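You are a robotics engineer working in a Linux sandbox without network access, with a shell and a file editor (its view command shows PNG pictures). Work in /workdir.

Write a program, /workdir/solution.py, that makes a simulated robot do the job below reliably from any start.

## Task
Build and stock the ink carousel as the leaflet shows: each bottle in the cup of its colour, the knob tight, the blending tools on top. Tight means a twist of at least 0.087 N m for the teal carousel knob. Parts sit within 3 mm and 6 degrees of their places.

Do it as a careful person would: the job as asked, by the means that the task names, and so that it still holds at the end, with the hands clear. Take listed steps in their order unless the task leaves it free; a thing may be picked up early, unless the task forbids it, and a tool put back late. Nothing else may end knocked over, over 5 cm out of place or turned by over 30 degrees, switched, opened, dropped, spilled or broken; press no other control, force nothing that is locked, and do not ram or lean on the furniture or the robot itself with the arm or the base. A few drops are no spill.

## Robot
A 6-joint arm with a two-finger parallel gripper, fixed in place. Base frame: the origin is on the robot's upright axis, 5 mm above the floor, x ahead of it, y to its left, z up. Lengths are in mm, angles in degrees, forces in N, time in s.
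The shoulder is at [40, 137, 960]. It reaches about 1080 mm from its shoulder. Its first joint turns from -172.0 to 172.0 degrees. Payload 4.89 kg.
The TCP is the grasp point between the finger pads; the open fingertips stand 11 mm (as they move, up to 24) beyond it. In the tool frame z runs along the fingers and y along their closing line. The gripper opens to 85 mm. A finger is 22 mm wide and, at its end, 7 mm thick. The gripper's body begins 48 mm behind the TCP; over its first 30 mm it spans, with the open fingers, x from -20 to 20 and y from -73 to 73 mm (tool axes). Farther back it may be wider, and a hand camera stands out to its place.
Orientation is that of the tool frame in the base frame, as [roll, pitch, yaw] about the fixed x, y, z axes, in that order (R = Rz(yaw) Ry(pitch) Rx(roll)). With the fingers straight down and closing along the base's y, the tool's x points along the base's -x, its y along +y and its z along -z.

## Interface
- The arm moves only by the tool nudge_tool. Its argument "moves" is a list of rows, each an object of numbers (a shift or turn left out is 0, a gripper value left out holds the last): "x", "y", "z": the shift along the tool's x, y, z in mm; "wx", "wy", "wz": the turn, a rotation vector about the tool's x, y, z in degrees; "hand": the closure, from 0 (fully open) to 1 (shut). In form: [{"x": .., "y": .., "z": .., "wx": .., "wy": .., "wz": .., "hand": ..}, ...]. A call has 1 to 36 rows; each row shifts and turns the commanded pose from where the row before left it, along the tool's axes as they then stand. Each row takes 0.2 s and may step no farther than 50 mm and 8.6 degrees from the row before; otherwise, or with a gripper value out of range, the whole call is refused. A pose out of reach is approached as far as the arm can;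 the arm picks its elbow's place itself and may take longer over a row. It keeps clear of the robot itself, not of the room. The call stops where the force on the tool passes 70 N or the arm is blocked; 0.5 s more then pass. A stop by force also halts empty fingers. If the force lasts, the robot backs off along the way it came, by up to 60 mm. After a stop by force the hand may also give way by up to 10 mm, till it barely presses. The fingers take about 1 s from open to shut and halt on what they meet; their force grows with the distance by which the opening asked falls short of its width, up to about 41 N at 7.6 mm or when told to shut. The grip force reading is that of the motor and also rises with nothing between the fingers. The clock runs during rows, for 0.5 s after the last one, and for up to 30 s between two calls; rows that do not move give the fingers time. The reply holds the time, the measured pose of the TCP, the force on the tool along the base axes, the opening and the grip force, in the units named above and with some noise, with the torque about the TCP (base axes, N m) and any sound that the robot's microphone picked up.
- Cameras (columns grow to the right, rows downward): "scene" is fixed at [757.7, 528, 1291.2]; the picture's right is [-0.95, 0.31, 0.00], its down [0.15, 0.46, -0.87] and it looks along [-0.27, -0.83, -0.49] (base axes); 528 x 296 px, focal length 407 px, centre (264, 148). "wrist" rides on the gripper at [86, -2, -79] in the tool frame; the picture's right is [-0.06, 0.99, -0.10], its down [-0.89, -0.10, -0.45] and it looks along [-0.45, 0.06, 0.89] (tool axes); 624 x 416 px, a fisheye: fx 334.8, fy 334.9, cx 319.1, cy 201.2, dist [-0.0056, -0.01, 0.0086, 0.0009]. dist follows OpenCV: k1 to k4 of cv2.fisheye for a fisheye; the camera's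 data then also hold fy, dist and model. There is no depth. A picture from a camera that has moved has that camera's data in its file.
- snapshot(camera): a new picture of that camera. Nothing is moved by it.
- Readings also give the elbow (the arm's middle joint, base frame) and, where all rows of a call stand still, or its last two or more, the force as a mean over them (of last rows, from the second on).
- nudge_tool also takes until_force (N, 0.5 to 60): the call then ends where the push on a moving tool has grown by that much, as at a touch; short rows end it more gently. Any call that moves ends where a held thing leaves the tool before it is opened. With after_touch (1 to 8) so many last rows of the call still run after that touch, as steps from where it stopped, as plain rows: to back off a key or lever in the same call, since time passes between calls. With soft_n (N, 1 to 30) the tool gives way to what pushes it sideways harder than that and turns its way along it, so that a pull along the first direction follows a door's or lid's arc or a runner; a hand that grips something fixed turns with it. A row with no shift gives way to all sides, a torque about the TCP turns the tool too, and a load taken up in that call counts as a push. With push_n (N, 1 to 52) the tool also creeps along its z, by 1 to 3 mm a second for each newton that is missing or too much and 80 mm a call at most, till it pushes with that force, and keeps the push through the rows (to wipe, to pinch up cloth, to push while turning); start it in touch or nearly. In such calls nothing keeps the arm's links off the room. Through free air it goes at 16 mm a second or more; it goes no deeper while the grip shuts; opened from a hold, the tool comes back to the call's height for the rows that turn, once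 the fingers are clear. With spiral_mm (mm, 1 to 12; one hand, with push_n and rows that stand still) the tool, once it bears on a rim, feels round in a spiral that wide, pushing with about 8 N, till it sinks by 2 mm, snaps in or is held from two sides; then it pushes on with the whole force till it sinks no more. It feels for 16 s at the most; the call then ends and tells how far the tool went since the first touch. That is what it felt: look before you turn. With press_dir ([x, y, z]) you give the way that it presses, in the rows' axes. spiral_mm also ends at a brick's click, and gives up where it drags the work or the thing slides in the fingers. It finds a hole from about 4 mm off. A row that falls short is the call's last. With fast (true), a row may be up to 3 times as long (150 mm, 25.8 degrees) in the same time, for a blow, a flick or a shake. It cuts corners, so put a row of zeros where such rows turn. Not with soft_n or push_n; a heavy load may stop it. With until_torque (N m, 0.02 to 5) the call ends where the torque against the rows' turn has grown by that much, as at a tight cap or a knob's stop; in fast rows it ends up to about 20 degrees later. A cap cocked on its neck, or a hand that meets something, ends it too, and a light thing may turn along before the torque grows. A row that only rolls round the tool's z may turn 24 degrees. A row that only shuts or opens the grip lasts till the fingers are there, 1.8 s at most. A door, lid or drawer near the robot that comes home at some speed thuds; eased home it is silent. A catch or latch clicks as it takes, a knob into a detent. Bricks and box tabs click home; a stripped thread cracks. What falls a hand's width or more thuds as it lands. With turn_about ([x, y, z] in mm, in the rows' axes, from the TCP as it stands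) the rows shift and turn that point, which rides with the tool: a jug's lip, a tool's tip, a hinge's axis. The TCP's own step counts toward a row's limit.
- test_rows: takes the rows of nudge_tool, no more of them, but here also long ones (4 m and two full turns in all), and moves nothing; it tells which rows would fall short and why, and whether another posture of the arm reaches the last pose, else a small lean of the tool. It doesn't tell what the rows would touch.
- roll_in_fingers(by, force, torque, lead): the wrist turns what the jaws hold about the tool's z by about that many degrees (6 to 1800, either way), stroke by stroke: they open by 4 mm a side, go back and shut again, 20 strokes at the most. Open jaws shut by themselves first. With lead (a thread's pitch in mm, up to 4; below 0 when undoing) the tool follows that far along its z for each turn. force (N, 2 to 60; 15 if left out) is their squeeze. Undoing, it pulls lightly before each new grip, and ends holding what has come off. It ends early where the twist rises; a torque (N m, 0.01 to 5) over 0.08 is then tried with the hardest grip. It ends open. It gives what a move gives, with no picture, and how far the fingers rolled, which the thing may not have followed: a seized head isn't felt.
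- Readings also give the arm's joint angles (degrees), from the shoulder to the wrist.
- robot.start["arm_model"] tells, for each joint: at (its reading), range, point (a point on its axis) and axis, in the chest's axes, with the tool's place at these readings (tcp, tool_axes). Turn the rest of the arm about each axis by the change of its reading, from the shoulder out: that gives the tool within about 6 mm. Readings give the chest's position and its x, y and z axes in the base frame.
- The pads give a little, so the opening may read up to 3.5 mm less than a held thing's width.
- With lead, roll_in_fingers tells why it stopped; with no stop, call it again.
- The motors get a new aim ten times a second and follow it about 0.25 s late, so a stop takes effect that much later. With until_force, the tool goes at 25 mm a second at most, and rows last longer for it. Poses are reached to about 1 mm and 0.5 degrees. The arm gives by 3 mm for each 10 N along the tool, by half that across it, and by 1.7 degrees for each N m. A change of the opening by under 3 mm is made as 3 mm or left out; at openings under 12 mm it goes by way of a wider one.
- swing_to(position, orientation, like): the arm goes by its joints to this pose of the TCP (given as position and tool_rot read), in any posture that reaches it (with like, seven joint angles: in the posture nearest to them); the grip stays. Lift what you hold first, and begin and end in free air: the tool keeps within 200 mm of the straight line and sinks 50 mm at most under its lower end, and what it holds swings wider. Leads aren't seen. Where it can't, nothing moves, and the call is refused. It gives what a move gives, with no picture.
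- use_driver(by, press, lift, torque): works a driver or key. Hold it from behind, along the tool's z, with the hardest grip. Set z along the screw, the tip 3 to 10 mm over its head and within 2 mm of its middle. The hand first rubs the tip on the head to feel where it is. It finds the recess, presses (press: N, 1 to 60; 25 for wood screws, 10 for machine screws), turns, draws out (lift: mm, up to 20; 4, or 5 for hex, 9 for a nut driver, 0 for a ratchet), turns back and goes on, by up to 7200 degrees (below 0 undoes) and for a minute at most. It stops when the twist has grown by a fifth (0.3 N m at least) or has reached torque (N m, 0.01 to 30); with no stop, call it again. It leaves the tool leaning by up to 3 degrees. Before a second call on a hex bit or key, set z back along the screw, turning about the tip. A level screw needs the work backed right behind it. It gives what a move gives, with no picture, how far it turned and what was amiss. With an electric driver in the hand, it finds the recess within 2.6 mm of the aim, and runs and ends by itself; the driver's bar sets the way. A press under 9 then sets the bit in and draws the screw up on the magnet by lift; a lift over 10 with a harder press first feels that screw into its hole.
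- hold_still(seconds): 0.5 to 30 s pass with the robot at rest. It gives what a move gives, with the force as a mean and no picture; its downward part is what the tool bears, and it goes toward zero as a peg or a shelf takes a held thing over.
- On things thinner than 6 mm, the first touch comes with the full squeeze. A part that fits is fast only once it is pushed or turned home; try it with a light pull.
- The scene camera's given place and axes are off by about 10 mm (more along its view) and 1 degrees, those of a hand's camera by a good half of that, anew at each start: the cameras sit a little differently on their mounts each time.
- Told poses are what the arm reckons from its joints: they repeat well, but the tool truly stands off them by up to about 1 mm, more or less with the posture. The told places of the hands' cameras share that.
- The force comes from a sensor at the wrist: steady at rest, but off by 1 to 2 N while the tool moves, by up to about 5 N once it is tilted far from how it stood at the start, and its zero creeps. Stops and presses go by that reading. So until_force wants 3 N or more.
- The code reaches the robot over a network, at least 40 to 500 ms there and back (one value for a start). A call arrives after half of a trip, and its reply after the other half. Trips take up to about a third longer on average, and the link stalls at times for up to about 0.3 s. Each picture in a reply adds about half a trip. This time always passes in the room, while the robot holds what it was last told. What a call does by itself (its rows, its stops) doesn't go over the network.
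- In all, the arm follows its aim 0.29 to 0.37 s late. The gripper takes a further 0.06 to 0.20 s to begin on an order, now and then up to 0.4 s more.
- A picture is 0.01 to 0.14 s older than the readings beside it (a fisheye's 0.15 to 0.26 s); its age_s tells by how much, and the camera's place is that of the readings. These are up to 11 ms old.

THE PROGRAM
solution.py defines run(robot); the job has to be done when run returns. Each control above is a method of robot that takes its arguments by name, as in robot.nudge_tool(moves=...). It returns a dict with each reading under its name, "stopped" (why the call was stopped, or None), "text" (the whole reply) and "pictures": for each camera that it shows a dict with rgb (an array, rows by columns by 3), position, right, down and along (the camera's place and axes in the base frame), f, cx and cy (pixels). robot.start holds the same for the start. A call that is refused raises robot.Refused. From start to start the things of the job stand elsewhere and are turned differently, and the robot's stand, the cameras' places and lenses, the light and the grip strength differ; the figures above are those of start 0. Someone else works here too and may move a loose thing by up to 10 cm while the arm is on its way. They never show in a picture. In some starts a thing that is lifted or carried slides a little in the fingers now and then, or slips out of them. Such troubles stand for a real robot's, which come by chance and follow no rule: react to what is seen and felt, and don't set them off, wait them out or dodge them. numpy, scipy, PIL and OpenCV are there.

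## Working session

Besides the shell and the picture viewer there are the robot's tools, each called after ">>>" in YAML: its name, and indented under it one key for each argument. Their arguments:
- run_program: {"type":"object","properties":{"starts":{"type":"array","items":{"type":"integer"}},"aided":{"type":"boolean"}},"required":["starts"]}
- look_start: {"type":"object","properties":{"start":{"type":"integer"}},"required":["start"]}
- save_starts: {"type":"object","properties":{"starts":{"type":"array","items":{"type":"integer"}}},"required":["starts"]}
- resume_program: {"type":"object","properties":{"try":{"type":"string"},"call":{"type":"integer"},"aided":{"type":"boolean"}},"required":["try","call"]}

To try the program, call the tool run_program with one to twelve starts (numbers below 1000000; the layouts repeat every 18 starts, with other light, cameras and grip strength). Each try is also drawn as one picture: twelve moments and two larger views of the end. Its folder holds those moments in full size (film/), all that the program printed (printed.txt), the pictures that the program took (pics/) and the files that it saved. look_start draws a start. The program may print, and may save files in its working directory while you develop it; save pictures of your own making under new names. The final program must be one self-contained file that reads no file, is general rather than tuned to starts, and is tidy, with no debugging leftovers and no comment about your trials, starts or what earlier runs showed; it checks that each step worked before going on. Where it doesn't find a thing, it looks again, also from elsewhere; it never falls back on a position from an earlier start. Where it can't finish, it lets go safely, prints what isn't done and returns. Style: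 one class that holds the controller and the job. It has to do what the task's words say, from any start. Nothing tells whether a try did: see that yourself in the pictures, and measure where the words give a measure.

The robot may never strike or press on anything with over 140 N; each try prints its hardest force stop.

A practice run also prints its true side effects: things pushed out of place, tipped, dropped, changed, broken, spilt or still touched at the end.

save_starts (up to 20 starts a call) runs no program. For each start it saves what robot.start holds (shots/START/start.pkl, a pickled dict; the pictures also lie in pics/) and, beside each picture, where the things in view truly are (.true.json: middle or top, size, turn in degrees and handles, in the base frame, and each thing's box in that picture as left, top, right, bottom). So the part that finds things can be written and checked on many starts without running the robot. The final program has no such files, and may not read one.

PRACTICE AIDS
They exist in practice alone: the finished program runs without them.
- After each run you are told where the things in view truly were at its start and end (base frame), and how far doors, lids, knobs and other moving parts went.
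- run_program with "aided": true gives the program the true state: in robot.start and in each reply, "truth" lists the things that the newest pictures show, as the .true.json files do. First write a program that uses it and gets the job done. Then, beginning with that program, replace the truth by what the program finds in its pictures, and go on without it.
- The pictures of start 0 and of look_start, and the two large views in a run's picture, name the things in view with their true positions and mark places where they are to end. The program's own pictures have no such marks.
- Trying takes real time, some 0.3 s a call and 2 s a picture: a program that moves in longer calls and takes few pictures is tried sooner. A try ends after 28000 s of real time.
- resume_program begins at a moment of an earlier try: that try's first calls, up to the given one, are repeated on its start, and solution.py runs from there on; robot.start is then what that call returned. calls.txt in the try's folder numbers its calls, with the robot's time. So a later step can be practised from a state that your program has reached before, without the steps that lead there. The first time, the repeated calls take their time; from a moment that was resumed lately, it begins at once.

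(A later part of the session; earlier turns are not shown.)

```bash
cd /workdir && ls && wc -l src/* && cat src/00_head.py
```

```text
base.py
build.py
c1.py
cal0.npy
calls.py
devbase.py
drops.py
e1.py
e2.py
e3.py
e4.py
e5.py
ed.py
ends.py
extra.py
final_v5.py
final_v6.py
final_v7.py
geo.py
m1.py
m2.py
m3.py
meas.py
mont.py
off.py
pics
rep.py
resume_build.py
runs
seg.py
shots
solution.py
src
src_v1
src_v2
src_v3
src_v4
src_v5
src_v6
src_v7
start0
survey_collect.py
t1.py
t10.py
t11.py
t12.py
t13.py
t14.py
t15.py
t16.py
t17.py
t18.py
t19.py
t2.py
t20.py
t21.py
t22.py
t23.py
t24.py
t25.py
t26.py
t27.py
t28.py
t29.py
t3.py
t30.py
t31.py
t32.pkl
t32.py
t4.py
t5.py
t6.py
t7.py
t8.py
t9.py
v
   149 src/00_head.py
   130 src/10_motion.py
   470 src/20_vision.py
   299 src/30_survey.py
   248 src/40_plan.py
   405 src/50_job.py
   105 src/dev.py
    16 src/dev_survey.py
  1822 total
"""Builds and stocks the ink carousel.

Every part is a solid of revolution (the trays carry a circle of cups as well). The wrist camera
finds the parts by their outlines; each one is looked at again before it is gripped, while it is
held and after it is set down. Lengths are in mm, angles in degrees, forces in N.
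"""
from itertools import product
from types import SimpleNamespace as Record

import cv2
import numpy as np
from scipy.optimize import least_squares, linear_sum_assignment
from scipy.spatial import ConvexHull
from scipy.spatial.distance import cdist
from scipy.spatial.transform import Rotation

UP = np.array([0.0, 0.0, 1.0])
STILL = {'x': 0.0}

# The robot.
FIRST_AXIS = np.array([60.0, 0.0, 960.0])
UPPER_ARM, FOREARM, WRIST_OFFSET, WRIST_LINK, TOOL_LENGTH = 425.0, 392.0, 134.0, 100.0, 242.0
FULL_OPENING = 85.2
LAST_AZIMUTH = -82.0    # farther clockwise the raised arm comes close to its own mast
LINK_RADIUS = 60.0
HAND_BOXES = (((-20, -30, -80), (20, 30, -48)), ((-30, -38, -100), (30, 38, -80)), ((-38, -38, -150), (38, 38, -100)),
              ((-55, -25, -125), (-30, 25, -88)), ((64, -18, -120), (99, 18, -86)), ((38, -18, -142), (90, 18, -112)))
CAMERA_IN_TOOL = np.array([81.0, 0.0, -77.0])

# The search.
TABLE_HEIGHTS = np.arange(716.0, 765.0, 6.0)
WORKSPACE = ((-350, -1150), (1150, 600))     # corners of the area that is searched for parts
SURVEY_HEIGHT = 415.0                        # with the camera this high above the table, the hand clears a leaflet
STRAY = 170.0                                # how far a part may get from the area that the parts stood on
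RANGES, BEARINGS = 440, 1200                 # cells of the polar grid that a view is searched on

# Half sections at nominal size, from the bottom round to the top: radius, height, and the material
# of the face that begins there. Sharp corners and changes of material show as lines.
SECTIONS = {
    'foot': [(0, 0, 'dark'), (68, 0, 'dark'), (68, 11, 'dark'), (12, 16, 'dark'), (5, 16, 'steel'),
             (5, 160, 'steel'), (4, 160, 'steel'), (4, 172, 'steel'), (0, 172, '')],
    'large tray': [(5.4, 0, 'white'), (85, 0, 'white'), (85, 5, 'white'), (12.8, 5, 'white'),
                   (12.8, 36, 'white'), (5.4, 36, 'bore'), (5.4, 0, '')],
    'small tray': [(5.4, 0, 'white'), (66, 0, 'white'), (66, 5, 'white'), (12.8, 5, 'white'),
                   (12.8, 28, 'white'), (5.4, 28, 'bore'), (5.4, 0, '')],
    'ring': [(5.7, 0, 'brass'), (17, 0, 'brass'), (17, 9, 'brass'), (5.7, 9, 'bore'), (5.7, 0, '')],
    'spacer': [(5.4, 0, 'black'), (13, 0, 'black'), (13, 62, 'black'), (5.4, 62, 'bore'), (5.4, 0, '')],
    'knob': [(0, 0, 'teal'), (14.2, 0, 'teal'), (14.2, 13.5, 'teal'), (12.5, 16.5, 'teal'),
             (9, 19.2, 'teal'), (4.5, 20.7, 'teal'), (0, 21, '')],
    'bottle': [(0, 0, 'ink'), (11.5, 0, 'ink'), (12.5, 1.5, 'ink'), (12.5, 33, 'shoulder'),
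               (12.5, 36, 'shoulder'), (11.5, 40, 'shoulder'), (9.5, 42.8, 'shoulder'), (7, 44.3, 'neck'),
               (8.2, 49, 'neck'), (8.5, 56.5, 'black'), (8.3, 60, 'black'), (7, 61.3, 'black'),
               (4, 62.3, 'black'), (3.1, 70.5, 'black'), (2, 72, 'black'), (0, 72, '')],
    'tool': [(0, 0, 'foam'), (15.5, 0, 'foam'), (16, 4, 'wood'), (17.6, 4, 'wood'), (17.6, 13, 'wood'),
             (16.3, 15, 'wood'), (7.5, 15, 'wood'), (5.3, 23, 'wood'), (4.7, 30, 'wood'), (5.2, 38, 'wood'),
             (7.5, 48, 'wood'), (10, 57, 'wood'), (11.2, 63, 'wood'), (10.9, 68, 'wood'), (8.8, 73, 'wood'),
             (4.5, 75.8, 'wood'), (0, 76.5, '')],
}
# The cups of a tray: count, radius of their circle, inner and outer radius, height of floor and rim.
CUPS = {'large tray': (10, 66.4, 13.3, 16.5, 5, 16.2), 'small tray': (4, 42.3, 18.8, 22.2, 5, 13.2)}
KIT = {'foot': 1, 'large tray': 1, 'small tray': 1, 'spacer': 1, 'tool': 4, 'bottle': 10, 'ring': 2, 'knob': 1}
# The heights at which something that falls on the foot or a tray comes to rest.
LEDGES = {'foot': (13,), 'large tray': (5, 15), 'small tray': (5, 12)}
# How well edges must follow an outline: for a part that is expected there, and for one that is searched for.
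LEAST_SUPPORT = 0.3
SURE_SUPPORT = {kind: 0.36 if kind in ('bottle', 'tool') else 0.46 for kind in KIT}
# Colours are logarithms against the table's: lightness, red against green, yellow against blue.
OPPONENTS = np.array([[1 / 3, 1, 0.5], [1 / 3, -1, 0.5], [1 / 3, 0, -1]])
# For each kind: its chief material, that material's usual colour, and how far it may stray.
LOOKS = {'foot': ('dark', (-0.85, 0.03, 0.02), (0.65, 0.3, 0.3)),
         'large tray': ('white', (-0.05, 0.04, 0.06), (0.7, 0.3, 0.3)),
         'small tray': ('white', (0.0, 0.04, 0.06), (0.7, 0.3, 0.3)),
         'spacer': ('black', (-1.05, 0.01, 0.0), (0.65, 0.25, 0.25)),
         'tool': ('wood', (-0.25, 0.22, 0.53), (0.7, 0.25, 0.4)),
         'bottle': ('black', (-1.1, 0.03, 0.04), (0.7, 0.35, 0.35)),
         'ring': ('brass', (-0.35, 0.22, 0.95), (1.1, 0.35, 0.65)),
         'knob': ('teal', (-0.5, -0.58, -0.32), (0.8, 0.42, 0.35))}
INKS = {'pink': (-0.08, 0.45, 0.03), 'purple': (-0.31, 0.27, -0.3), 'blue': (-0.3, -0.18, -0.47),
        'teal': (-0.29, -0.51, -0.25), 'green': (-0.36, -0.32, 0.27), 'yellow': (-0.16, 0.11, 0.75),
        'orange': (-0.28, 0.42, 0.65), 'red': (-0.39, 0.65, 0.36), 'grey': (-0.16, 0.03, 0.04),
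        'brown': (-0.45, 0.23, 0.32)}     # in the leaflet's order
HUE = np.array([0.3, 1.0, 1.0])            # lightness counts for little in telling inks apart

# Where a standing part is gripped: height, how far below that the fingers may reach, width, squeeze.
GRIPS = {'ring': (5.2, 3.8, 34, 7), 'large tray': (25, 12, 25.6, 12), 'small tray': (21, 6.3, 25.6, 12),
         'spacer': (50, 10, 26, 7), 'bottle': (52, 6.5, 16.6, 6.5), 'tool': (64, 12, 22.2, 7), 'knob': (8, 6, 27.6, 7)}
# Where a part that has toppled may be gripped, the best place first: distance along its axis, and width.
TOPPLED_GRIPS = {'ring': [(7, 34)], 'spacer': [(40, 26), (22, 26)], 'bottle': [(28, 25), (52, 16.6), (10, 25)],
                 'tool': [(62, 22.2), (9, 35.2)], 'knob': [(9, 27.6)]}
TOPPLED_TILTS = {'ring': (90,), 'spacer': (90,), 'bottle': (90,), 'tool': (97,), 'knob': (90, 180)}
LEANING_TILTS = {'ring': (33,), 'spacer': (65,), 'bottle': (68, 112), 'tool': (75, 118)}
GRIP_PLAY, RELEASE_PLAY = 14.0, 8.0     # how much wider than the part the fingers stand
WORST_COST = 90.0
PITCHES = (0, 15, 27, 37, 46, -22, -36, -45)
HEADINGS = np.arange(-180.0, 180.0, 9.0)
PUSH_LENGTH = 70.0
THREAD_PITCH, THREAD_LENGTH = 1.25, 8.7
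TIGHT = 0.2             # N m: well over what is asked, and under what turns the loaded foot on the table
TIGHT_ENOUGH = 0.12     # N m: what will do where the foot turns along sooner


def unit(v):
    return v / np.maximum(np.linalg.norm(v, axis=-1, keepdims=True), 1e-9)


def turn(vector):
    """The rotation matrix of a rotation vector in degrees."""
    return Rotation.from_rotvec(vector, degrees=True).as_matrix()


def wrap(angle):
    return (angle + 180) % 360 - 180


def polar(radius, azimuth, height=0.0):
    return turn(UP * azimuth)[:, 0] * radius + UP * height


def azimuth_of(point):
    return np.degrees(np.arctan2(point[1], point[0]))


def around(point, reach=220.0):
    """The corners of a square round a point."""
    return point[:2] - reach, point[:2] + reach


def outside(area, points):
    """How far points lie outside an area that is given by its half planes."""
    return (points[..., :2] @ area[:, :2].T + area[:, 2]).max(-1)


def pointing(heading, pitch=0.0):
    """The tool with its fingers down, tipped toward the heading by the pitch; the camera trails behind."""
    return turn(UP * heading) @ np.diag([-1.0, 1.0, -1.0]) @ turn([0, -pitch, 0])


def placed(part, base, rot=None):
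    """A copy of a part at another pose."""
    return Record(**{**vars(part), 'base': base, 'rot': part.rot if rot is None else rot})


def sample(image, points):
    """The image's values at points (last axis: column, row), interpolated."""
    flat = np.asarray(points, np.float32).reshape(-1, 2)
    padded = np.resize(flat, (len(flat) // 256 + 1, 256, 2))
    values = cv2.remap(image, padded, None, cv2.INTER_LINEAR).reshape((-1,) + image.shape[2:])
    return values[:len(flat)].reshape(np.shape(points)[:-1] + image.shape[2:])
```

```bash
cd /workdir && cat src/10_motion.py
```

```text
class CarouselBuilder:
    """The controller and the job."""

    def __init__(self, robot):
        self.robot = robot
        self.shapes = {kind: self.build_shape(kind) for kind in SECTIONS}
        self.mount = np.zeros(6)    # the wrist camera's shift and turn from its told place
        self.scale = 1.0            # the kit's size against nominal
        self.table = float(np.mean(TABLE_HEIGHTS))
        self.parts = []
        self.foot = None
        self.work_area = None       # half planes round the stretch of table that the parts stood on
        self.open_area = None       # the same, with the room between there and the robot
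        self.carousel_view = None   # the latest look at the carousel from above
        self.failures = []          # tool poses at which a grip or a push came to nothing
        self.held = None            # the part in the hand
        self.in_hand = None         # its pose in the tool frame
        self.gripped = None         # its width and looks when the fingers shut on it
        self.read(robot.start)

    # ---------------------------------------------------------------- the arm

    def read(self, reply):
        self.position = np.array(reply['position'], float)
        self.rot = Rotation.from_euler('xyz', reply['tool_rot'], degrees=True).as_matrix()
        self.opening = reply['grip_width']
        self.reply = reply
        if self.held is not None:
            self.held.base, self.held.rot = self.position + self.rot @ self.in_hand[0], self.rot @ self.in_hand[1]

    def nudge(self, rows, **options):
        """Runs rows; tells whether all of them were carried out."""
        for first in range(0, len(rows), 36):
            self.read(self.robot.nudge_tool(moves=rows[first:first + 36], **options))
            if self.reply['stopped'] or 'out of reach' in self.reply['text']:
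                return False
        return True

    @staticmethod
    def posture(position, rot):
        """The arm's chain of joints for a tool pose, with its first and last joint angle and its spare reach."""
        wrist = position - rot[:, 2] * TOOL_LENGTH
        x, y = wrist[:2] - FIRST_AXIS[:2]
        swing = np.arctan2(y, x) - np.arcsin(min(WRIST_OFFSET / np.hypot(x, y), 1))
        side = np.array([-np.sin(swing), np.cos(swing), 0])
        link = unit(np.cross(rot[:, 2], side))
        knuckle = wrist - link * WRIST_LINK
        forearm = knuckle - side * WRIST_OFFSET
        span = forearm - FIRST_AXIS
        length = min(np.linalg.norm(span), UPPER_ARM + FOREARM)
        ahead = (length ** 2 + UPPER_ARM ** 2 - FOREARM ** 2) / (2 * length)
        above = np.sqrt(max(UPPER_ARM ** 2 - ahead ** 2, 0))
        elbow = FIRST_AXIS + unit(span) * ahead + np.cross(unit(span), side) * above
        return Record(chain=np.array([wrist, knuckle, forearm, elbow]), swing=np.degrees(swing),
                      roll=np.degrees(np.arctan2(link @ rot[:, 1], -link @ rot[:, 0])),
                      spare=UPPER_ARM + FOREARM - np.linalg.norm(span))

    def in_posture(self):
        """Whether the arm stands as all plans take it to: elbow up, wrist hanging, in front of the mast."""
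        expected, joints = self.posture(self.position, self.rot), self.reply['joint angles']
        return (np.linalg.norm(expected.chain[-1] - self.reply['elbow']) < 50 and abs(expected.roll - joints[6]) < 10
                and joints[5] > 0 and abs(joints[0]) < 125)

    def swing_to_front(self):
        """Takes the empty hand, high over everything, to the robot's front and into that posture."""
        azimuths = sorted((-60, -30, 0, 30), key=lambda azimuth: abs(azimuth - azimuth_of(self.position)))
        for height, azimuth in product((1200, 1300), azimuths):
            try:
                self.read(self.robot.swing_to(position=polar(560, azimuth, height).tolist(),
                                              orientation=[180, 0, wrap(azimuth + 180)],
                                              like=[azimuth - 15, 0, 0, 85, 85, 90, -15]))
            except self.robot.Refused:
                continue
            if self.in_posture():
                return
            if self.reply['stopped']:
                break
        raise RuntimeError('the arm does not get into its working posture')

    def attitude(self, position, rot):
        """A tool orientation as heading (the one that the last joint allows) and lean about the tool's x and y."""
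        lean = Rotation.align_vectors([[0, 0, 1]], [-rot[2]])[0]
        level = rot @ lean.inv().as_matrix()
        swing = self.posture(position, rot).swing
        heading = np.degrees(np.arctan2(-level[1, 0], -level[0, 0]))
        return np.r_[swing + wrap(heading - swing), lean.as_rotvec(degrees=True)[:2]]

    def rows_through(self, poses, step=45.0, angle=8.0):
        """The rows that lead from the present pose through the given ones."""
        rows, position, rot = [], self.position, self.rot
        for goal, goal_rot in poses:
            begin, end = np.r_[position, self.attitude(position, rot)], np.r_[goal, self.attitude(goal, goal_rot)]
            change = end - begin
            count = max(np.linalg.norm(change[:3]) / step, (abs(change[3]) + np.linalg.norm(change[4:])) / angle)
            for state in np.linspace(begin, end, int(count) + 2)[1:]:
                next_rot = pointing(state[3]) @ turn([state[4], state[5], 0])
                turning = Rotation.from_matrix(rot.T @ next_rot).as_rotvec(degrees=True)
                row = np.r_[(state[:3] - position) @ rot, turning]
                rows.append(dict(zip(('x', 'y', 'z', 'wx', 'wy', 'wz'), map(float, row))))
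                position, rot = state[:3], next_rot
        return rows

    def reachable(self, poses):
        """Whether the arm can follow the way through these poses."""
        for coarseness in (1, 1.5, 2.2, 3.3, 5):
            rows = self.rows_through(poses, 60 * coarseness, 20 * coarseness)
            if len(rows) <= 36:
                try:
                    return 'every row is in reach' in self.robot.test_rows(moves=rows)['text']
                except self.robot.Refused:
                    break
        return False

    def move(self, poses, step=45.0, **options):
        """Moves through poses and comes to rest; tells whether it got there."""
        return self.nudge(self.rows_through(poses, step) + [STILL, STILL], **options)

    def steady_force(self):
        """The force on the tool at rest, as a mean."""
        self.read(self.robot.hold_still(seconds=0.5))
        return np.array(self.reply['mean force'])

    def set_opening(self, width):
        self.nudge([{'hand': float(np.clip(1 - width / FULL_OPENING, 0, 1))}, STILL, STILL])

    def snap(self):
        return self.make_view(self.robot.snapshot(camera='wrist')['pictures']['wrist'],
                              self.position, self.rot, self.opening)
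```

```bash
cd /workdir && cat src/20_vision.py
```

```text
    # ---------------------------------------------------------------- shapes

    @staticmethod
    def lathe(section, centre):
        """Faces and edges of the solid that a half section sweeps out about an upright axis."""
        corners = np.array([c[:2] for c in section], float)
        points, materials = [], []
        for a, b, corner in zip(corners, corners[1:], section):
            count = int(np.ceil(np.linalg.norm(b - a) / 5))
            points += list(np.linspace(a, b, count, endpoint=False))
            materials += [corner[2]] * count
        points, materials = np.array(points + [corners[-1]]), np.array(materials)
        count = int(24 + points[:, 0].max())
        step = 2 * np.pi / count

        def sweep(rz, shift=0.0):
            a = (np.arange(count) + shift) * step
            return np.stack([np.outer(rz[:, 0], np.cos(a)), np.outer(rz[:, 0], np.sin(a)),
                             np.outer(rz[:, 1], np.ones(count))], -1).reshape(-1, 3)

        start, run = points[:-1], np.diff(points, axis=0)
        middle, normal = start + run / 2, unit(run[:, ::-1] * [1, -1])
        before = np.roll(normal, 1, axis=0)
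        line = ((normal * before).sum(1) < 0.3) & ((run * before).sum(1) < 0)
        line |= (materials != np.roll(materials, 1)) & (materials != 'shoulder')
        return dict(
            face=sweep(middle) + centre, normal=sweep(normal), material=np.repeat(materials, count),
            area=np.repeat(np.linalg.norm(run, axis=1) * middle[:, 0] * step, count),
            edge=np.r_[sweep(start), sweep(middle, 0.5)] + centre,
            along=np.r_[np.cross(UP, sweep(start)) * step, sweep(run, 0.5)],
            left=np.r_[sweep(before), sweep(normal)], right=np.r_[sweep(normal), sweep(normal, 1)],
            line=np.r_[np.repeat(line, count), np.zeros(len(run) * count, bool)])

    def build_shape(self, kind):
        """A kind's mesh, with a map of the distance to its section (four cells to the mm)."""
        section = SECTIONS[kind]
        pieces = [self.lathe(section, 0.0)]
        if kind in CUPS:
            count, circle, inner, outer, floor, rim = CUPS[kind]
            for i in range(count):
                cup = [(r, z, 'cup %d' % i) for r, z in
                       ((inner, floor), (outer, floor), (outer, rim), (inner, rim), (inner, floor))]
                pieces.append(self.lathe(cup, turn(UP * 360 * i / count)[:, 0] * circle))
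        shape = Record(**{key: np.concatenate([p[key] for p in pieces]) for key in pieces[0]})
        corners = np.array([c[:2] for c in section], float)
        shape.radius, shape.height = corners.max(0)
        solid = np.zeros((int(shape.height + 80) * 4, int(shape.radius + 40) * 4), np.uint8)
        cv2.fillPoly(solid, [np.round((corners + [0, 40]) * 4).astype(np.int32)], 1)
        shape.distance = (cv2.distanceTransform(1 - solid, cv2.DIST_L2, 5)
                          - cv2.distanceTransform(solid, cv2.DIST_L2, 5)) / 4
        return shape

    def distance(self, part, points):
        """How far points are from a part: below 0 inside it, and about 40 mm at most."""
        local = (points - part.base) @ part.rot / self.scale
        radius, z = np.hypot(local[..., 0], local[..., 1]), local[..., 2]
        table = self.shapes[part.kind].distance
        gap = table[np.clip((z + 40) * 4 + 0.5, 0, table.shape[0] - 1).astype(int),
                    np.minimum(radius * 4 + 0.5, table.shape[1] - 1).astype(int)]
        if part.kind in CUPS:
            count, circle, inner, outer, _, rim = CUPS[part.kind]
            half = np.pi / count
            angle = (np.arctan2(local[..., 1], local[..., 0]) + half) % (2 * half) - half
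            off = np.hypot(radius * np.cos(angle) - circle, radius * np.sin(angle))
            gap = np.minimum(gap, np.maximum(np.maximum(inner - off, off - outer), np.maximum(z - rim, -z)))
        return gap * self.scale

    @staticmethod
    def upright(part):
        return part.rot[2, 2] > 0.85

    @staticmethod
    def lying(part):
        return abs(part.rot[2, 2]) <= 0.85

    def surface(self, part):
        return self.shapes[part.kind].edge[::7] @ part.rot.T * self.scale + part.base

    def middle(self, part):
        return part.base + part.rot[:, 2] * self.shapes[part.kind].height * self.scale / 2

    def rise(self, part):
        """How far a part's lowest point is above the table."""
        return self.surface(part)[:, 2].min() - self.table

    def apart(self, part, other):
        """The level distance between the middles of two parts."""
        return np.linalg.norm((self.middle(part) - self.middle(other))[:2])

    def footprint(self, part, other):
        """The radius round a part that the middle of another can't be in, if both rest at one height."""
        return 0.87 * self.shapes[part.kind].radius * self.scale * (abs(self.rise(part) - self.rise(other)) < 3)

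    # ---------------------------------------------------------------- camera

    def make_view(self, picture, position, rot, opening):
        """A wrist picture with the pose that it was taken from."""
        view = Record(rgb=np.asarray(picture['rgb']), told_position=np.array(picture['position'], float),
                      told_axes=np.array([picture[k] for k in ('right', 'down', 'along')], float).T,
                      focal=np.array([picture['f'], picture['fy']]), dist=picture['dist'],
                      centre=np.array([picture['cx'], picture['cy']]), tool=(position, rot, opening))
        view.smooth = cv2.GaussianBlur(view.rgb.astype(np.float32), (0, 0), 0.7)
        self.mount_view(view)
        return view

    def mount_view(self, view):
        """Applies the measured camera mount to a view and masks the hand in it."""
        view.eye, view.axes = self.camera(view, self.mount)
        position, rot, opening = view.tool
        free = np.ones(view.rgb.shape[:2], np.uint8)
        for low, high in self.finger_boxes(opening):
            corners = self.box_points(low, high, 12) @ rot.T + position
            cv2.fillConvexPoly(free, cv2.convexHull(self.project(view, corners).astype(np.int32)), 0)
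        view.free = cv2.erode(free, np.ones((7, 7), np.uint8), borderValue=0).astype(np.float32)

    @staticmethod
    def camera(view, mount):
        return view.told_position + view.told_axes @ mount[:3], view.told_axes @ turn(mount[3:])

    @staticmethod
    def distortion(view, angle):
        return np.polyval(list(view.dist)[::-1] + [1.0], angle ** 2)

    def project(self, view, points, mount=None):
        eye, axes = (view.eye, view.axes) if mount is None else self.camera(view, mount)
        local = (points - eye) @ axes
        angle = np.arctan2(np.hypot(local[..., 0], local[..., 1]), local[..., 2])[..., None]
        return view.centre + view.focal * unit(local[..., :2]) * angle * self.distortion(view, angle)

    def rays(self, view, pixels):
        """Directions of pixels, in the camera's axes."""
        flat = (pixels - view.centre) / view.focal
        angle = seen = np.linalg.norm(flat, axis=-1, keepdims=True)
        for _ in range(6):
            angle = seen / self.distortion(view, angle)
        return np.concatenate([unit(flat) * np.sin(angle), np.cos(angle)], -1)

    def calibrate_by_features(self, views):
        """Finds how the camera sits on its bracket from features that several views share."""
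        sift = cv2.SIFT_create(1200, contrastThreshold=0.02, enable_precise_upscale=True)
        found = [sift.detectAndCompute(cv2.cvtColor(v.rgb, cv2.COLOR_RGB2GRAY), v.free.astype(np.uint8))
                 for v in views]
        pairs = []
        for i, (points_i, looks_i) in enumerate(found):
            for j, (points_j, looks_j) in enumerate(found[:i]):
                if min(len(points_i), len(points_j)) > 1 and 40 < np.linalg.norm(views[i].eye - views[j].eye) < 500:
                    pairs += [(i, j) + points_i[a.queryIdx].pt + points_j[a.trainIdx].pt
                              for a, b in cv2.BFMatcher().knnMatch(looks_i, looks_j, k=2)
                              if a.distance < 0.7 * b.distance and points_i[a.queryIdx].size < 8]
        if len(pairs) < 50:
            raise RuntimeError('the pictures show too little to calibrate the camera')
        pairs = np.array(pairs)
        first, second = pairs[:, :2].astype(int).T
        rays = self.rays(views[0], pairs[:, 2:4]), self.rays(views[0], pairs[:, 4:6])

        def misses(mount):
            eyes, axes = map(np.array, zip(*[self.camera(v, mount) for v in views]))
            u, v = np.einsum('nij,nj->ni', axes[first], rays[0]), np.einsum('nij,nj->ni', axes[second], rays[1])
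            plane_u, plane_v = np.cross(eyes[first] - eyes[second], u), np.cross(eyes[first] - eyes[second], v)
            return views[0].focal[0] * (plane_u * v).sum(1) / np.sqrt((plane_u ** 2 + plane_v ** 2).sum(1))

        for limit in (15, 5, 2, 1.2):
            keep = abs(misses(self.mount)) < limit
            self.mount = least_squares(lambda m: misses(m)[keep], self.mount, loss='cauchy', f_scale=limit / 4).x
        for view in views:
            self.mount_view(view)

    # ---------------------------------------------------------------- outlines

    def unhidden(self, points, eye, parts):
        """Which of the points no part hides from the eye."""
        rays, clear = unit(eye - points), np.ones(len(points), bool)
        for part in parts:
            shape = self.shapes[part.kind]
            size = np.hypot(shape.radius, shape.height / 2) * self.scale
            offset = self.middle(part) - points
            nearest = (offset * rays).sum(1)
            half = np.sqrt(np.maximum(size ** 2 - (offset ** 2).sum(1) + nearest ** 2, 0))
            hit = np.flatnonzero(clear & (half > 0) & (nearest + half > 0))
            begin, end = np.maximum(nearest - half, 0.6)[hit, None], (nearest + half)[hit, None]
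            steps = begin + (end - begin) * np.linspace(0, 1, int(16 + size / 3)) ** 1.5
            clear[hit] = (self.distance(part, points[hit, None] + rays[hit, None] * steps[..., None]) > -0.6).all(1)
        return clear

    def outline(self, part, eye, others=()):
        """The lines of a part that show from the eye: points, and the stretch of line that each stands for."""
        shape = self.shapes[part.kind]
        sight = (eye - part.base) @ part.rot / self.scale - shape.edge
        left, right = (sight * shape.left).sum(1) > 0, (sight * shape.right).sum(1) > 0
        chosen = (left != right) | (left & shape.line)
        points = shape.edge[chosen] @ part.rot.T * self.scale + part.base
        keep = self.unhidden(points, eye, [part, *others])
        return points[keep], shape.along[chosen][keep] @ part.rot.T * self.scale

    def outline_in(self, part, view, others=()):
        """The outline's points within a view, with their pixels, normals and lengths there."""
        points, along = self.outline(part, view.eye, others)
        pixels = self.project(view, points)
        run = (self.project(view, points + along * 0.01) - pixels) * 100
        length = np.linalg.norm(run, axis=1)
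        keep = (sample(view.free, pixels) > 0.9) & (length > 0.05)
        return points[keep], pixels[keep], unit(run[keep, ::-1] * [1, -1]), length[keep]

    @staticmethod
    def edge_field(image):
        """Edge direction (as twice its angle) times a strength that levels off at 1, in two channels."""
        level = np.log(image + 40)
        gx, gy = cv2.Sobel(level, -1, 1, 0, scale=1 / 8), cv2.Sobel(level, -1, 0, 1, scale=1 / 8)
        xx, yy, xy = (gx * gx).sum(2), (gy * gy).sum(2), (gx * gy).sum(2)
        return np.dstack([xx - yy, 2 * xy]) / (xx + yy + 0.045 ** 2)[..., None]

    def support(self, part, views, others=(), shifts=np.zeros(3)):
        """How well edges in the views follow the part's outline (0 to 1), and the outline's length in pixels.

        Given rows of shifts, it tells the first for each of them.
        """
        total = length = 0.0
        for view in views:
            if not hasattr(view, 'edges'):
                view.edges = self.edge_field(view.smooth)
            points, _, normal, lengths = self.outline_in(part, view, others)
            field = sample(view.edges, self.project(view, points + shifts[..., None, :]))
            x, y = normal.T
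            total += (field[..., 0] * (x * x - y * y) + field[..., 1] * 2 * x * y) @ lengths
            length += lengths.sum()
        return total / (length + 10), length

    def match_edges(self, part, view, reach, others=()):
        """Pairs outline points with edges of the view that lie about `reach` pixels off at most."""
        points, pixels, normal, length = self.outline_in(part, view, others)
        offsets = np.arange(-2.5 * reach - 1.5, 2.5 * reach + 1.6, 0.25)
        line = pixels[:, None] + normal[:, None] * offsets[:, None]
        side = (normal[:, ::-1] * [1, -1])[:, None]
        colour = sum(sample(view.smooth, line + k * side) for k in (-1, 0, 1)) / 3
        light = colour ** 2 / (2 * colour.mean(1, keepdims=True) + 1)
        slope = np.linalg.norm(light[:, 6:] - light[:, :-6], axis=2)
        offsets, middle = offsets[4:-4], slope[:, 1:-1]
        merit = ((middle > slope[:, :-2]) & (middle >= slope[:, 2:]) & (middle > 6)) * np.sqrt(middle)
        best = (merit * np.exp(-0.5 * (offsets / reach) ** 2)).argmax(1)
        strength = merit[np.arange(len(best)), best] ** 2
        weight = np.sqrt(np.minimum(length, 6) / 3 * strength / (strength + 20))
        return (points - part.base) @ part.rot / self.scale, pixels + normal * offsets[best, None], normal, weight

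    @staticmethod
    def soften(misses, scale):
        """Residuals whose squares add up to a Cauchy loss."""
        return np.sign(misses) * scale * np.sqrt(np.log1p((misses / scale) ** 2))

    def fit(self, group, views, freedom, others=(), reaches=(3, 2, 1.3, 1), pivot=None):
        """Copies of a group of parts, moved as one so that their outlines lie on the views' edges.

        Each row of `freedom` is a motion they may make (shift, turn about the pivot), as large as is likely.
        """
        pivot = self.middle(group[0]) if pivot is None else pivot

        def moved(x):
            motion = x @ freedom
            rot = turn(motion[3:])
            return [placed(part, pivot + rot @ (part.base - pivot) + motion[:3], rot @ part.rot) for part in group]

        def residuals(x):
            now, rows = moved(x), [x * 1.5]
            for i, view, (local, pixels, normal, weight) in matches:
                seen = self.project(view, local @ now[i].rot.T * self.scale + now[i].base)
                rows.append(weight * self.soften(((seen - pixels) * normal).sum(1), reach / 2))
            return np.concatenate(rows)

        x = np.zeros(len(freedom))
        for reach in reaches:
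            parts = moved(x)
            matches = [(i, view, self.match_edges(part, view, reach, [*parts[:i], *parts[i + 1:], *others]))
                       for i, part in enumerate(parts) for view in views]
            x = least_squares(residuals, x, method='lm', max_nfev=6 * (len(x) + 1)).x
        return moved(x)

    def on_table(self, part, rise=0.0):
        """The motions of a part that stays on its support, whose height may be in doubt by `rise`."""
        freedom = np.diag([4.0, 4.0, rise, 0, 0, 4.0 * (part.kind in CUPS or self.lying(part))])
        return freedom[freedom.any(1)]

    def calibrate_by_parts(self, views, parts, reaches):
        """Adjusts the camera mount, table height, size of the kit and places of standing parts together."""
        yawing = np.array([part.kind in CUPS for part in parts])

        def residuals(x):
            rows = [x[:3] / 4, x[3:6] * 3, x[6:] / 100]
            dx, dy, yaw = x[8:].reshape(-1, 3).T
            bases = np.array([part.base for part in parts]) + np.c_[dx, dy, np.full(len(dx), x[6])]
            for view, (owner, offsets, pixels, normal, weight) in matches:
                offsets = offsets + np.cross(UP, offsets) * np.radians(yaw * yawing)[owner, None]
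                seen = self.project(view, bases[owner] + offsets * (self.scale + x[7] / 100), self.mount + x[:6])
                rows.append(weight * self.soften(((seen - pixels) * normal).sum(1), reach / 2))
            return np.concatenate(rows)

        for reach in reaches:
            matches = []
            for view in views:
                found = []
                for i, part in enumerate(parts):
                    if self.showing(part, [view]):
                        local, *rest = self.match_edges(part, view, reach)
                        found.append((np.full(len(local), i), local @ part.rot.T, *rest))
                if found:
                    matches.append((view, [np.concatenate(column) for column in zip(*found)]))
            x = least_squares(residuals, np.zeros(8 + 3 * len(parts)), method='lm',
                              max_nfev=4 * (9 + 3 * len(parts))).x
            self.mount, self.table, self.scale = self.mount + x[:6], self.table + x[6], self.scale + x[7] / 100
            for part, (dx, dy, yaw) in zip(parts, x[8:].reshape(-1, 3)):
                part.base, part.rot = part.base + [dx, dy, x[6]], turn(UP * yaw) @ part.rot
            for view in views:
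                self.mount_view(view)

    def showing(self, part, views):
        """The views that show a part's place, and not at a glancing angle."""
        return [view for view in views if unit(view.eye - part.base)[2] > 0.55
                and sample(view.free, self.project(view, part.base[None]))[0] > 0.5]

    # ---------------------------------------------------------------- searching the table

    def polar_edges(self, view):
        """The view's edges on the table's plane, by distance and bearing from the spot below the camera.

        Entry [d, b] holds the whole circle at distance d, beginning at bearing b.
        """
        if getattr(view, 'polar_height', None) != self.table:
            view.cell = (view.eye[2] - self.table) / 360
            x, y = np.meshgrid(*[np.arange(-RANGES, RANGES + 1, 8) * view.cell] * 2)
            pixels = self.project(view, np.dstack([x + view.eye[0], y + view.eye[1], np.full(x.shape, self.table)]))
            pixels = sample(pixels.astype(np.float32), np.dstack(np.meshgrid(*[np.arange(2 * RANGES) / 8] * 2)))
            plan = self.edge_field(sample(view.smooth, pixels)) * sample(view.free, pixels)[..., None]
            bearing = np.exp(2j * np.pi * np.arange(BEARINGS) / BEARINGS).astype(np.complex64)
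            spots = np.arange(RANGES)[:, None] * bearing
            field = sample(cv2.GaussianBlur(plan, (0, 0), 0.8), np.dstack([spots.real, spots.imag]) + RANGES)
            field = (field[..., 0] + 1j * field[..., 1]) / bearing ** 2
            view.polar, view.polar_height = np.round(field.view(np.float32) * 127).astype(np.int8), self.table
        field = np.tile((view.polar / np.float32(127)).view(np.complex64), 2)
        return np.lib.stride_tricks.sliding_window_view(field, BEARINGS, axis=1)

    def resting(self, kind, place=(0, 0), tilt=0.0, yaw=0.0, rise=0.0):
        """A part that rests on the table, or on a ledge `rise` above it, with its middle over a place."""
        rot = turn(UP * yaw) @ turn([0, tilt, 0])
        shape = self.shapes[kind]
        base = np.r_[np.subtract(place[:2], rot[:2, 2] * shape.height * self.scale / 2),
                     self.table + rise - (shape.edge @ rot[2]).min() * self.scale]
        return Record(kind=kind, name=kind, base=base, rot=rot, mounted=False, lost=False)

    @staticmethod
    def swung(model, yaw, place=(0, 0)):
        """A copy of a part that lies over the origin, turned about the vertical and moved over a place."""
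        return placed(model, turn(UP * yaw) @ model.base + np.r_[place, 0], turn(UP * yaw) @ model.rot)

    def likeness_maps(self, model, yaws, views, grid):
        """For each yaw and each place of a grid, how well the views' edges fit the model there."""
        total, weight = np.zeros((len(yaws),) + grid.shape, np.float32), np.zeros(grid.shape, np.float32)
        height, templates = self.middle(model)[2], {}
        for view in views:
            polar, drop = self.polar_edges(view), view.eye[2] - self.table
            scores = np.zeros((len(yaws), RANGES // 2, BEARINGS), np.float32)
            for k, yaw in enumerate(yaws):
                for row in range(RANGES // 2):
                    key = (k, round(row * view.cell / 6) * 12, round(drop / 20) * 20)
                    if key not in templates:
                        points, along = self.outline(self.swung(model, yaw), np.r_[-key[1], 0, self.table + key[2]])
                        seen = np.cumsum(np.linalg.norm(np.cross(along, [-key[1], 0, key[2]]), axis=1))
                        pick = np.searchsorted(seen / seen[-1], np.arange(0.5, 56) / 56)
                        templates[key] = np.array([points[pick], points[pick] + along[pick] / 10]).T
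                    x, y, z = templates[key]
                    spot, beside = ((x / view.cell + 2 * row + 1j * y / view.cell) * drop / (view.eye[2] - z)).T
                    if abs(spot).max() > RANGES - 1:
                        break
                    fits = -np.exp(-2j * np.angle((beside - spot) / spot)).astype(np.complex64) / len(spot)
                    scores[k, row] = (fits @ polar[np.round(abs(spot)).astype(int), np.round(
                        np.angle(spot) * BEARINGS / (2 * np.pi)).astype(int) % BEARINGS]).real
            place = grid - complex(*view.eye[:2])
            near = abs(place) < (row - 1) * 2 * view.cell
            place = place[near]
            pixels = self.project(view, np.c_[grid[near].real, grid[near].imag, np.full(len(place), height)])
            share = np.clip(sample(cv2.blur(view.free, (41, 41), borderType=0), pixels) * 3 - 2, 0, 1)
            where = np.c_[np.angle(place) / (2 * np.pi) % 1 * (BEARINGS - 1), abs(place) / (2 * view.cell)]
            found = np.array([sample(s, where) for s in scores])
            lead = np.round(np.degrees(np.angle(place)) / (yaws[1] if len(yaws) > 1 else 1)).astype(int)
            total[:, near] += share * np.take_along_axis(found, (np.arange(len(yaws))[:, None] - lead) % len(yaws), 0)
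            weight[near] += share
        total /= weight + 0.3
        return total

    def candidates(self, model, views, count, others, area=WORKSPACE):
        """The poses within an area where the views' edges fit the model best."""
        low, high = area
        grid = (np.arange(low[0], high[0], 2) + 1j * np.arange(low[1], high[1], 2)[:, None]).astype(np.complex64)
        if self.lying(model):
            yaws = np.arange(0, 360, 10.0)
        else:
            yaws = np.arange(12) * 30 / CUPS[model.kind][0] if model.kind in CUPS else [0.0]
        maps = self.likeness_maps(model, yaws, views, grid)
        best, found = maps.max(0), []
        for other in others:
            best[abs(grid - complex(*self.middle(other)[:2])) < self.footprint(other, model)] = 0
        while len(found) < count and best.max() > 0.05:
            row, column = np.unravel_index(best.argmax(), best.shape)
            place = grid[row, column]
            found.append(self.swung(model, yaws[maps[:, row, column].argmax()], (place.real, place.imag)))
            found[-1].merit = float(best.max())
            cv2.circle(best, (int(column), int(row)), 6, 0, -1)
        return found

    def colours(self, part, views, others=()):
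        """The median colour of each of the part's materials."""
        shape = self.shapes[part.kind]
        faces, normals = shape.face @ part.rot.T * self.scale + part.base, shape.normal @ part.rot.T
        values, names = [np.zeros((0, 3))], [shape.material[:0]]
        for view in views:
            area = np.cumsum(shape.area * np.maximum((normals * unit(view.eye - faces)).sum(1) - 0.15, 0))
            pick = np.searchsorted(area / area[-1], np.linspace(0.001, 0.999, int(12 * shape.radius)))
            pixels = self.project(view, faces[pick])
            keep = self.unhidden(faces[pick], view.eye, [part, *others]) & (sample(view.free, pixels) > 0.9)
            values.append(np.log(sample(view.smooth, pixels[keep]) + 8) - self.table_colour(view, part))
            names.append(shape.material[pick][keep])
        values, names = np.concatenate(values) @ OPPONENTS, np.concatenate(names)
        return {name: np.median(values[names == name], axis=0) for name in set(names)}

    def mismatch(self, part, view, shifts, earlier, earlier_view):
        """For each shift of a part, how much its surface in a view differs from that in an earlier one."""
        shape = self.shapes[part.kind]
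        faces, old = (shape.face @ pose.rot.T * self.scale + pose.base for pose in (part, earlier))
        area = shape.area * (shape.normal @ part.rot.T * unit(view.eye - faces)).sum(1)
        keep = (area > 0) & self.unhidden(faces, view.eye, [part])
        pixels, old_pixels = self.project(view, faces[keep] + shifts[:, None]), self.project(earlier_view, old[keep])
        weight = area[keep] * sample(view.free, pixels) * sample(earlier_view.free, old_pixels) + 1e-9
        weight /= weight.sum(1, keepdims=True)
        change = np.log((sample(view.smooth, pixels) + 20) / (sample(earlier_view.smooth, old_pixels) + 20))
        change = (change - (change * weight[..., None]).sum(1, keepdims=True)) @ OPPONENTS * [0.6, 1, 1]
        return np.sqrt((weight * np.minimum((change ** 2).sum(2), 0.25)).sum(1))

    def table_colour(self, view, part):
        """The colour of the table round a part, which stands for the light there."""
        inner = self.shapes[part.kind].radius + 15 + min(3 * (part.base[2] - self.table), 130)
        ring = np.exp(1j * np.arange(200) * 2.4) * np.linspace(inner, inner + 75, 200)
        pixels = self.project(view, np.c_[ring.real + part.base[0], ring.imag + part.base[1], np.full(200, self.table)])
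        showing = sample(view.free, pixels) > 0.9
        values = np.log((sample(view.smooth, pixels[showing]) if showing.any() else view.smooth[view.free > 0]) + 8)
        values = values[values.mean(1) > np.percentile(values.mean(1), 85) - 0.6]
        return np.median(values, axis=0)

    # ---------------------------------------------------------------- the hand's shape

    @staticmethod
    def fingertip(opening):
        """How far the fingertips stand beyond the TCP."""
        return float(np.interp(opening, (0, 26, 34, 43, 60, 75, 85), (24.3, 24, 23.3, 22.2, 18.8, 14.6, 10.8)))

    @staticmethod
    def box_points(low, high, spacing):
        """Points on the surface of a box."""
        axes = [np.linspace(a, b, int(np.ceil(abs(b - a) / spacing)) + 1) for a, b in zip(low, high)]
        points = np.stack(np.meshgrid(*axes), -1).reshape(-1, 3)
        return points[(np.isclose(points, low) | np.isclose(points, high)).any(1)]

    def finger_boxes(self, opening):
        """Boxes in the tool frame that cover both fingers and their linkage."""
        tip, half = self.fingertip(opening), opening / 2
        boxes = [((-11, half, tip - 8), (11, half + 7.5, tip)),
                 ((-11, half, tip - 40), (11, half + 13, tip - 8)),
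                 ((-11, half + 2, tip - 52), (11, half + 31, tip - 40)),
                 ((-20, half * 0.8 + 2, -55), (20, half + 13, tip - 45)),
                 ((-14, half + 10, -55), (14, max(half + 33, 48), tip - 52)),
                 ((-20, 8, -90), (20, max(half + 30, 66), -55))]
        return [(np.multiply(low, (1, side, 1)), np.multiply(high, (1, side, 1)))
                for low, high in boxes for side in (1, -1)]
```

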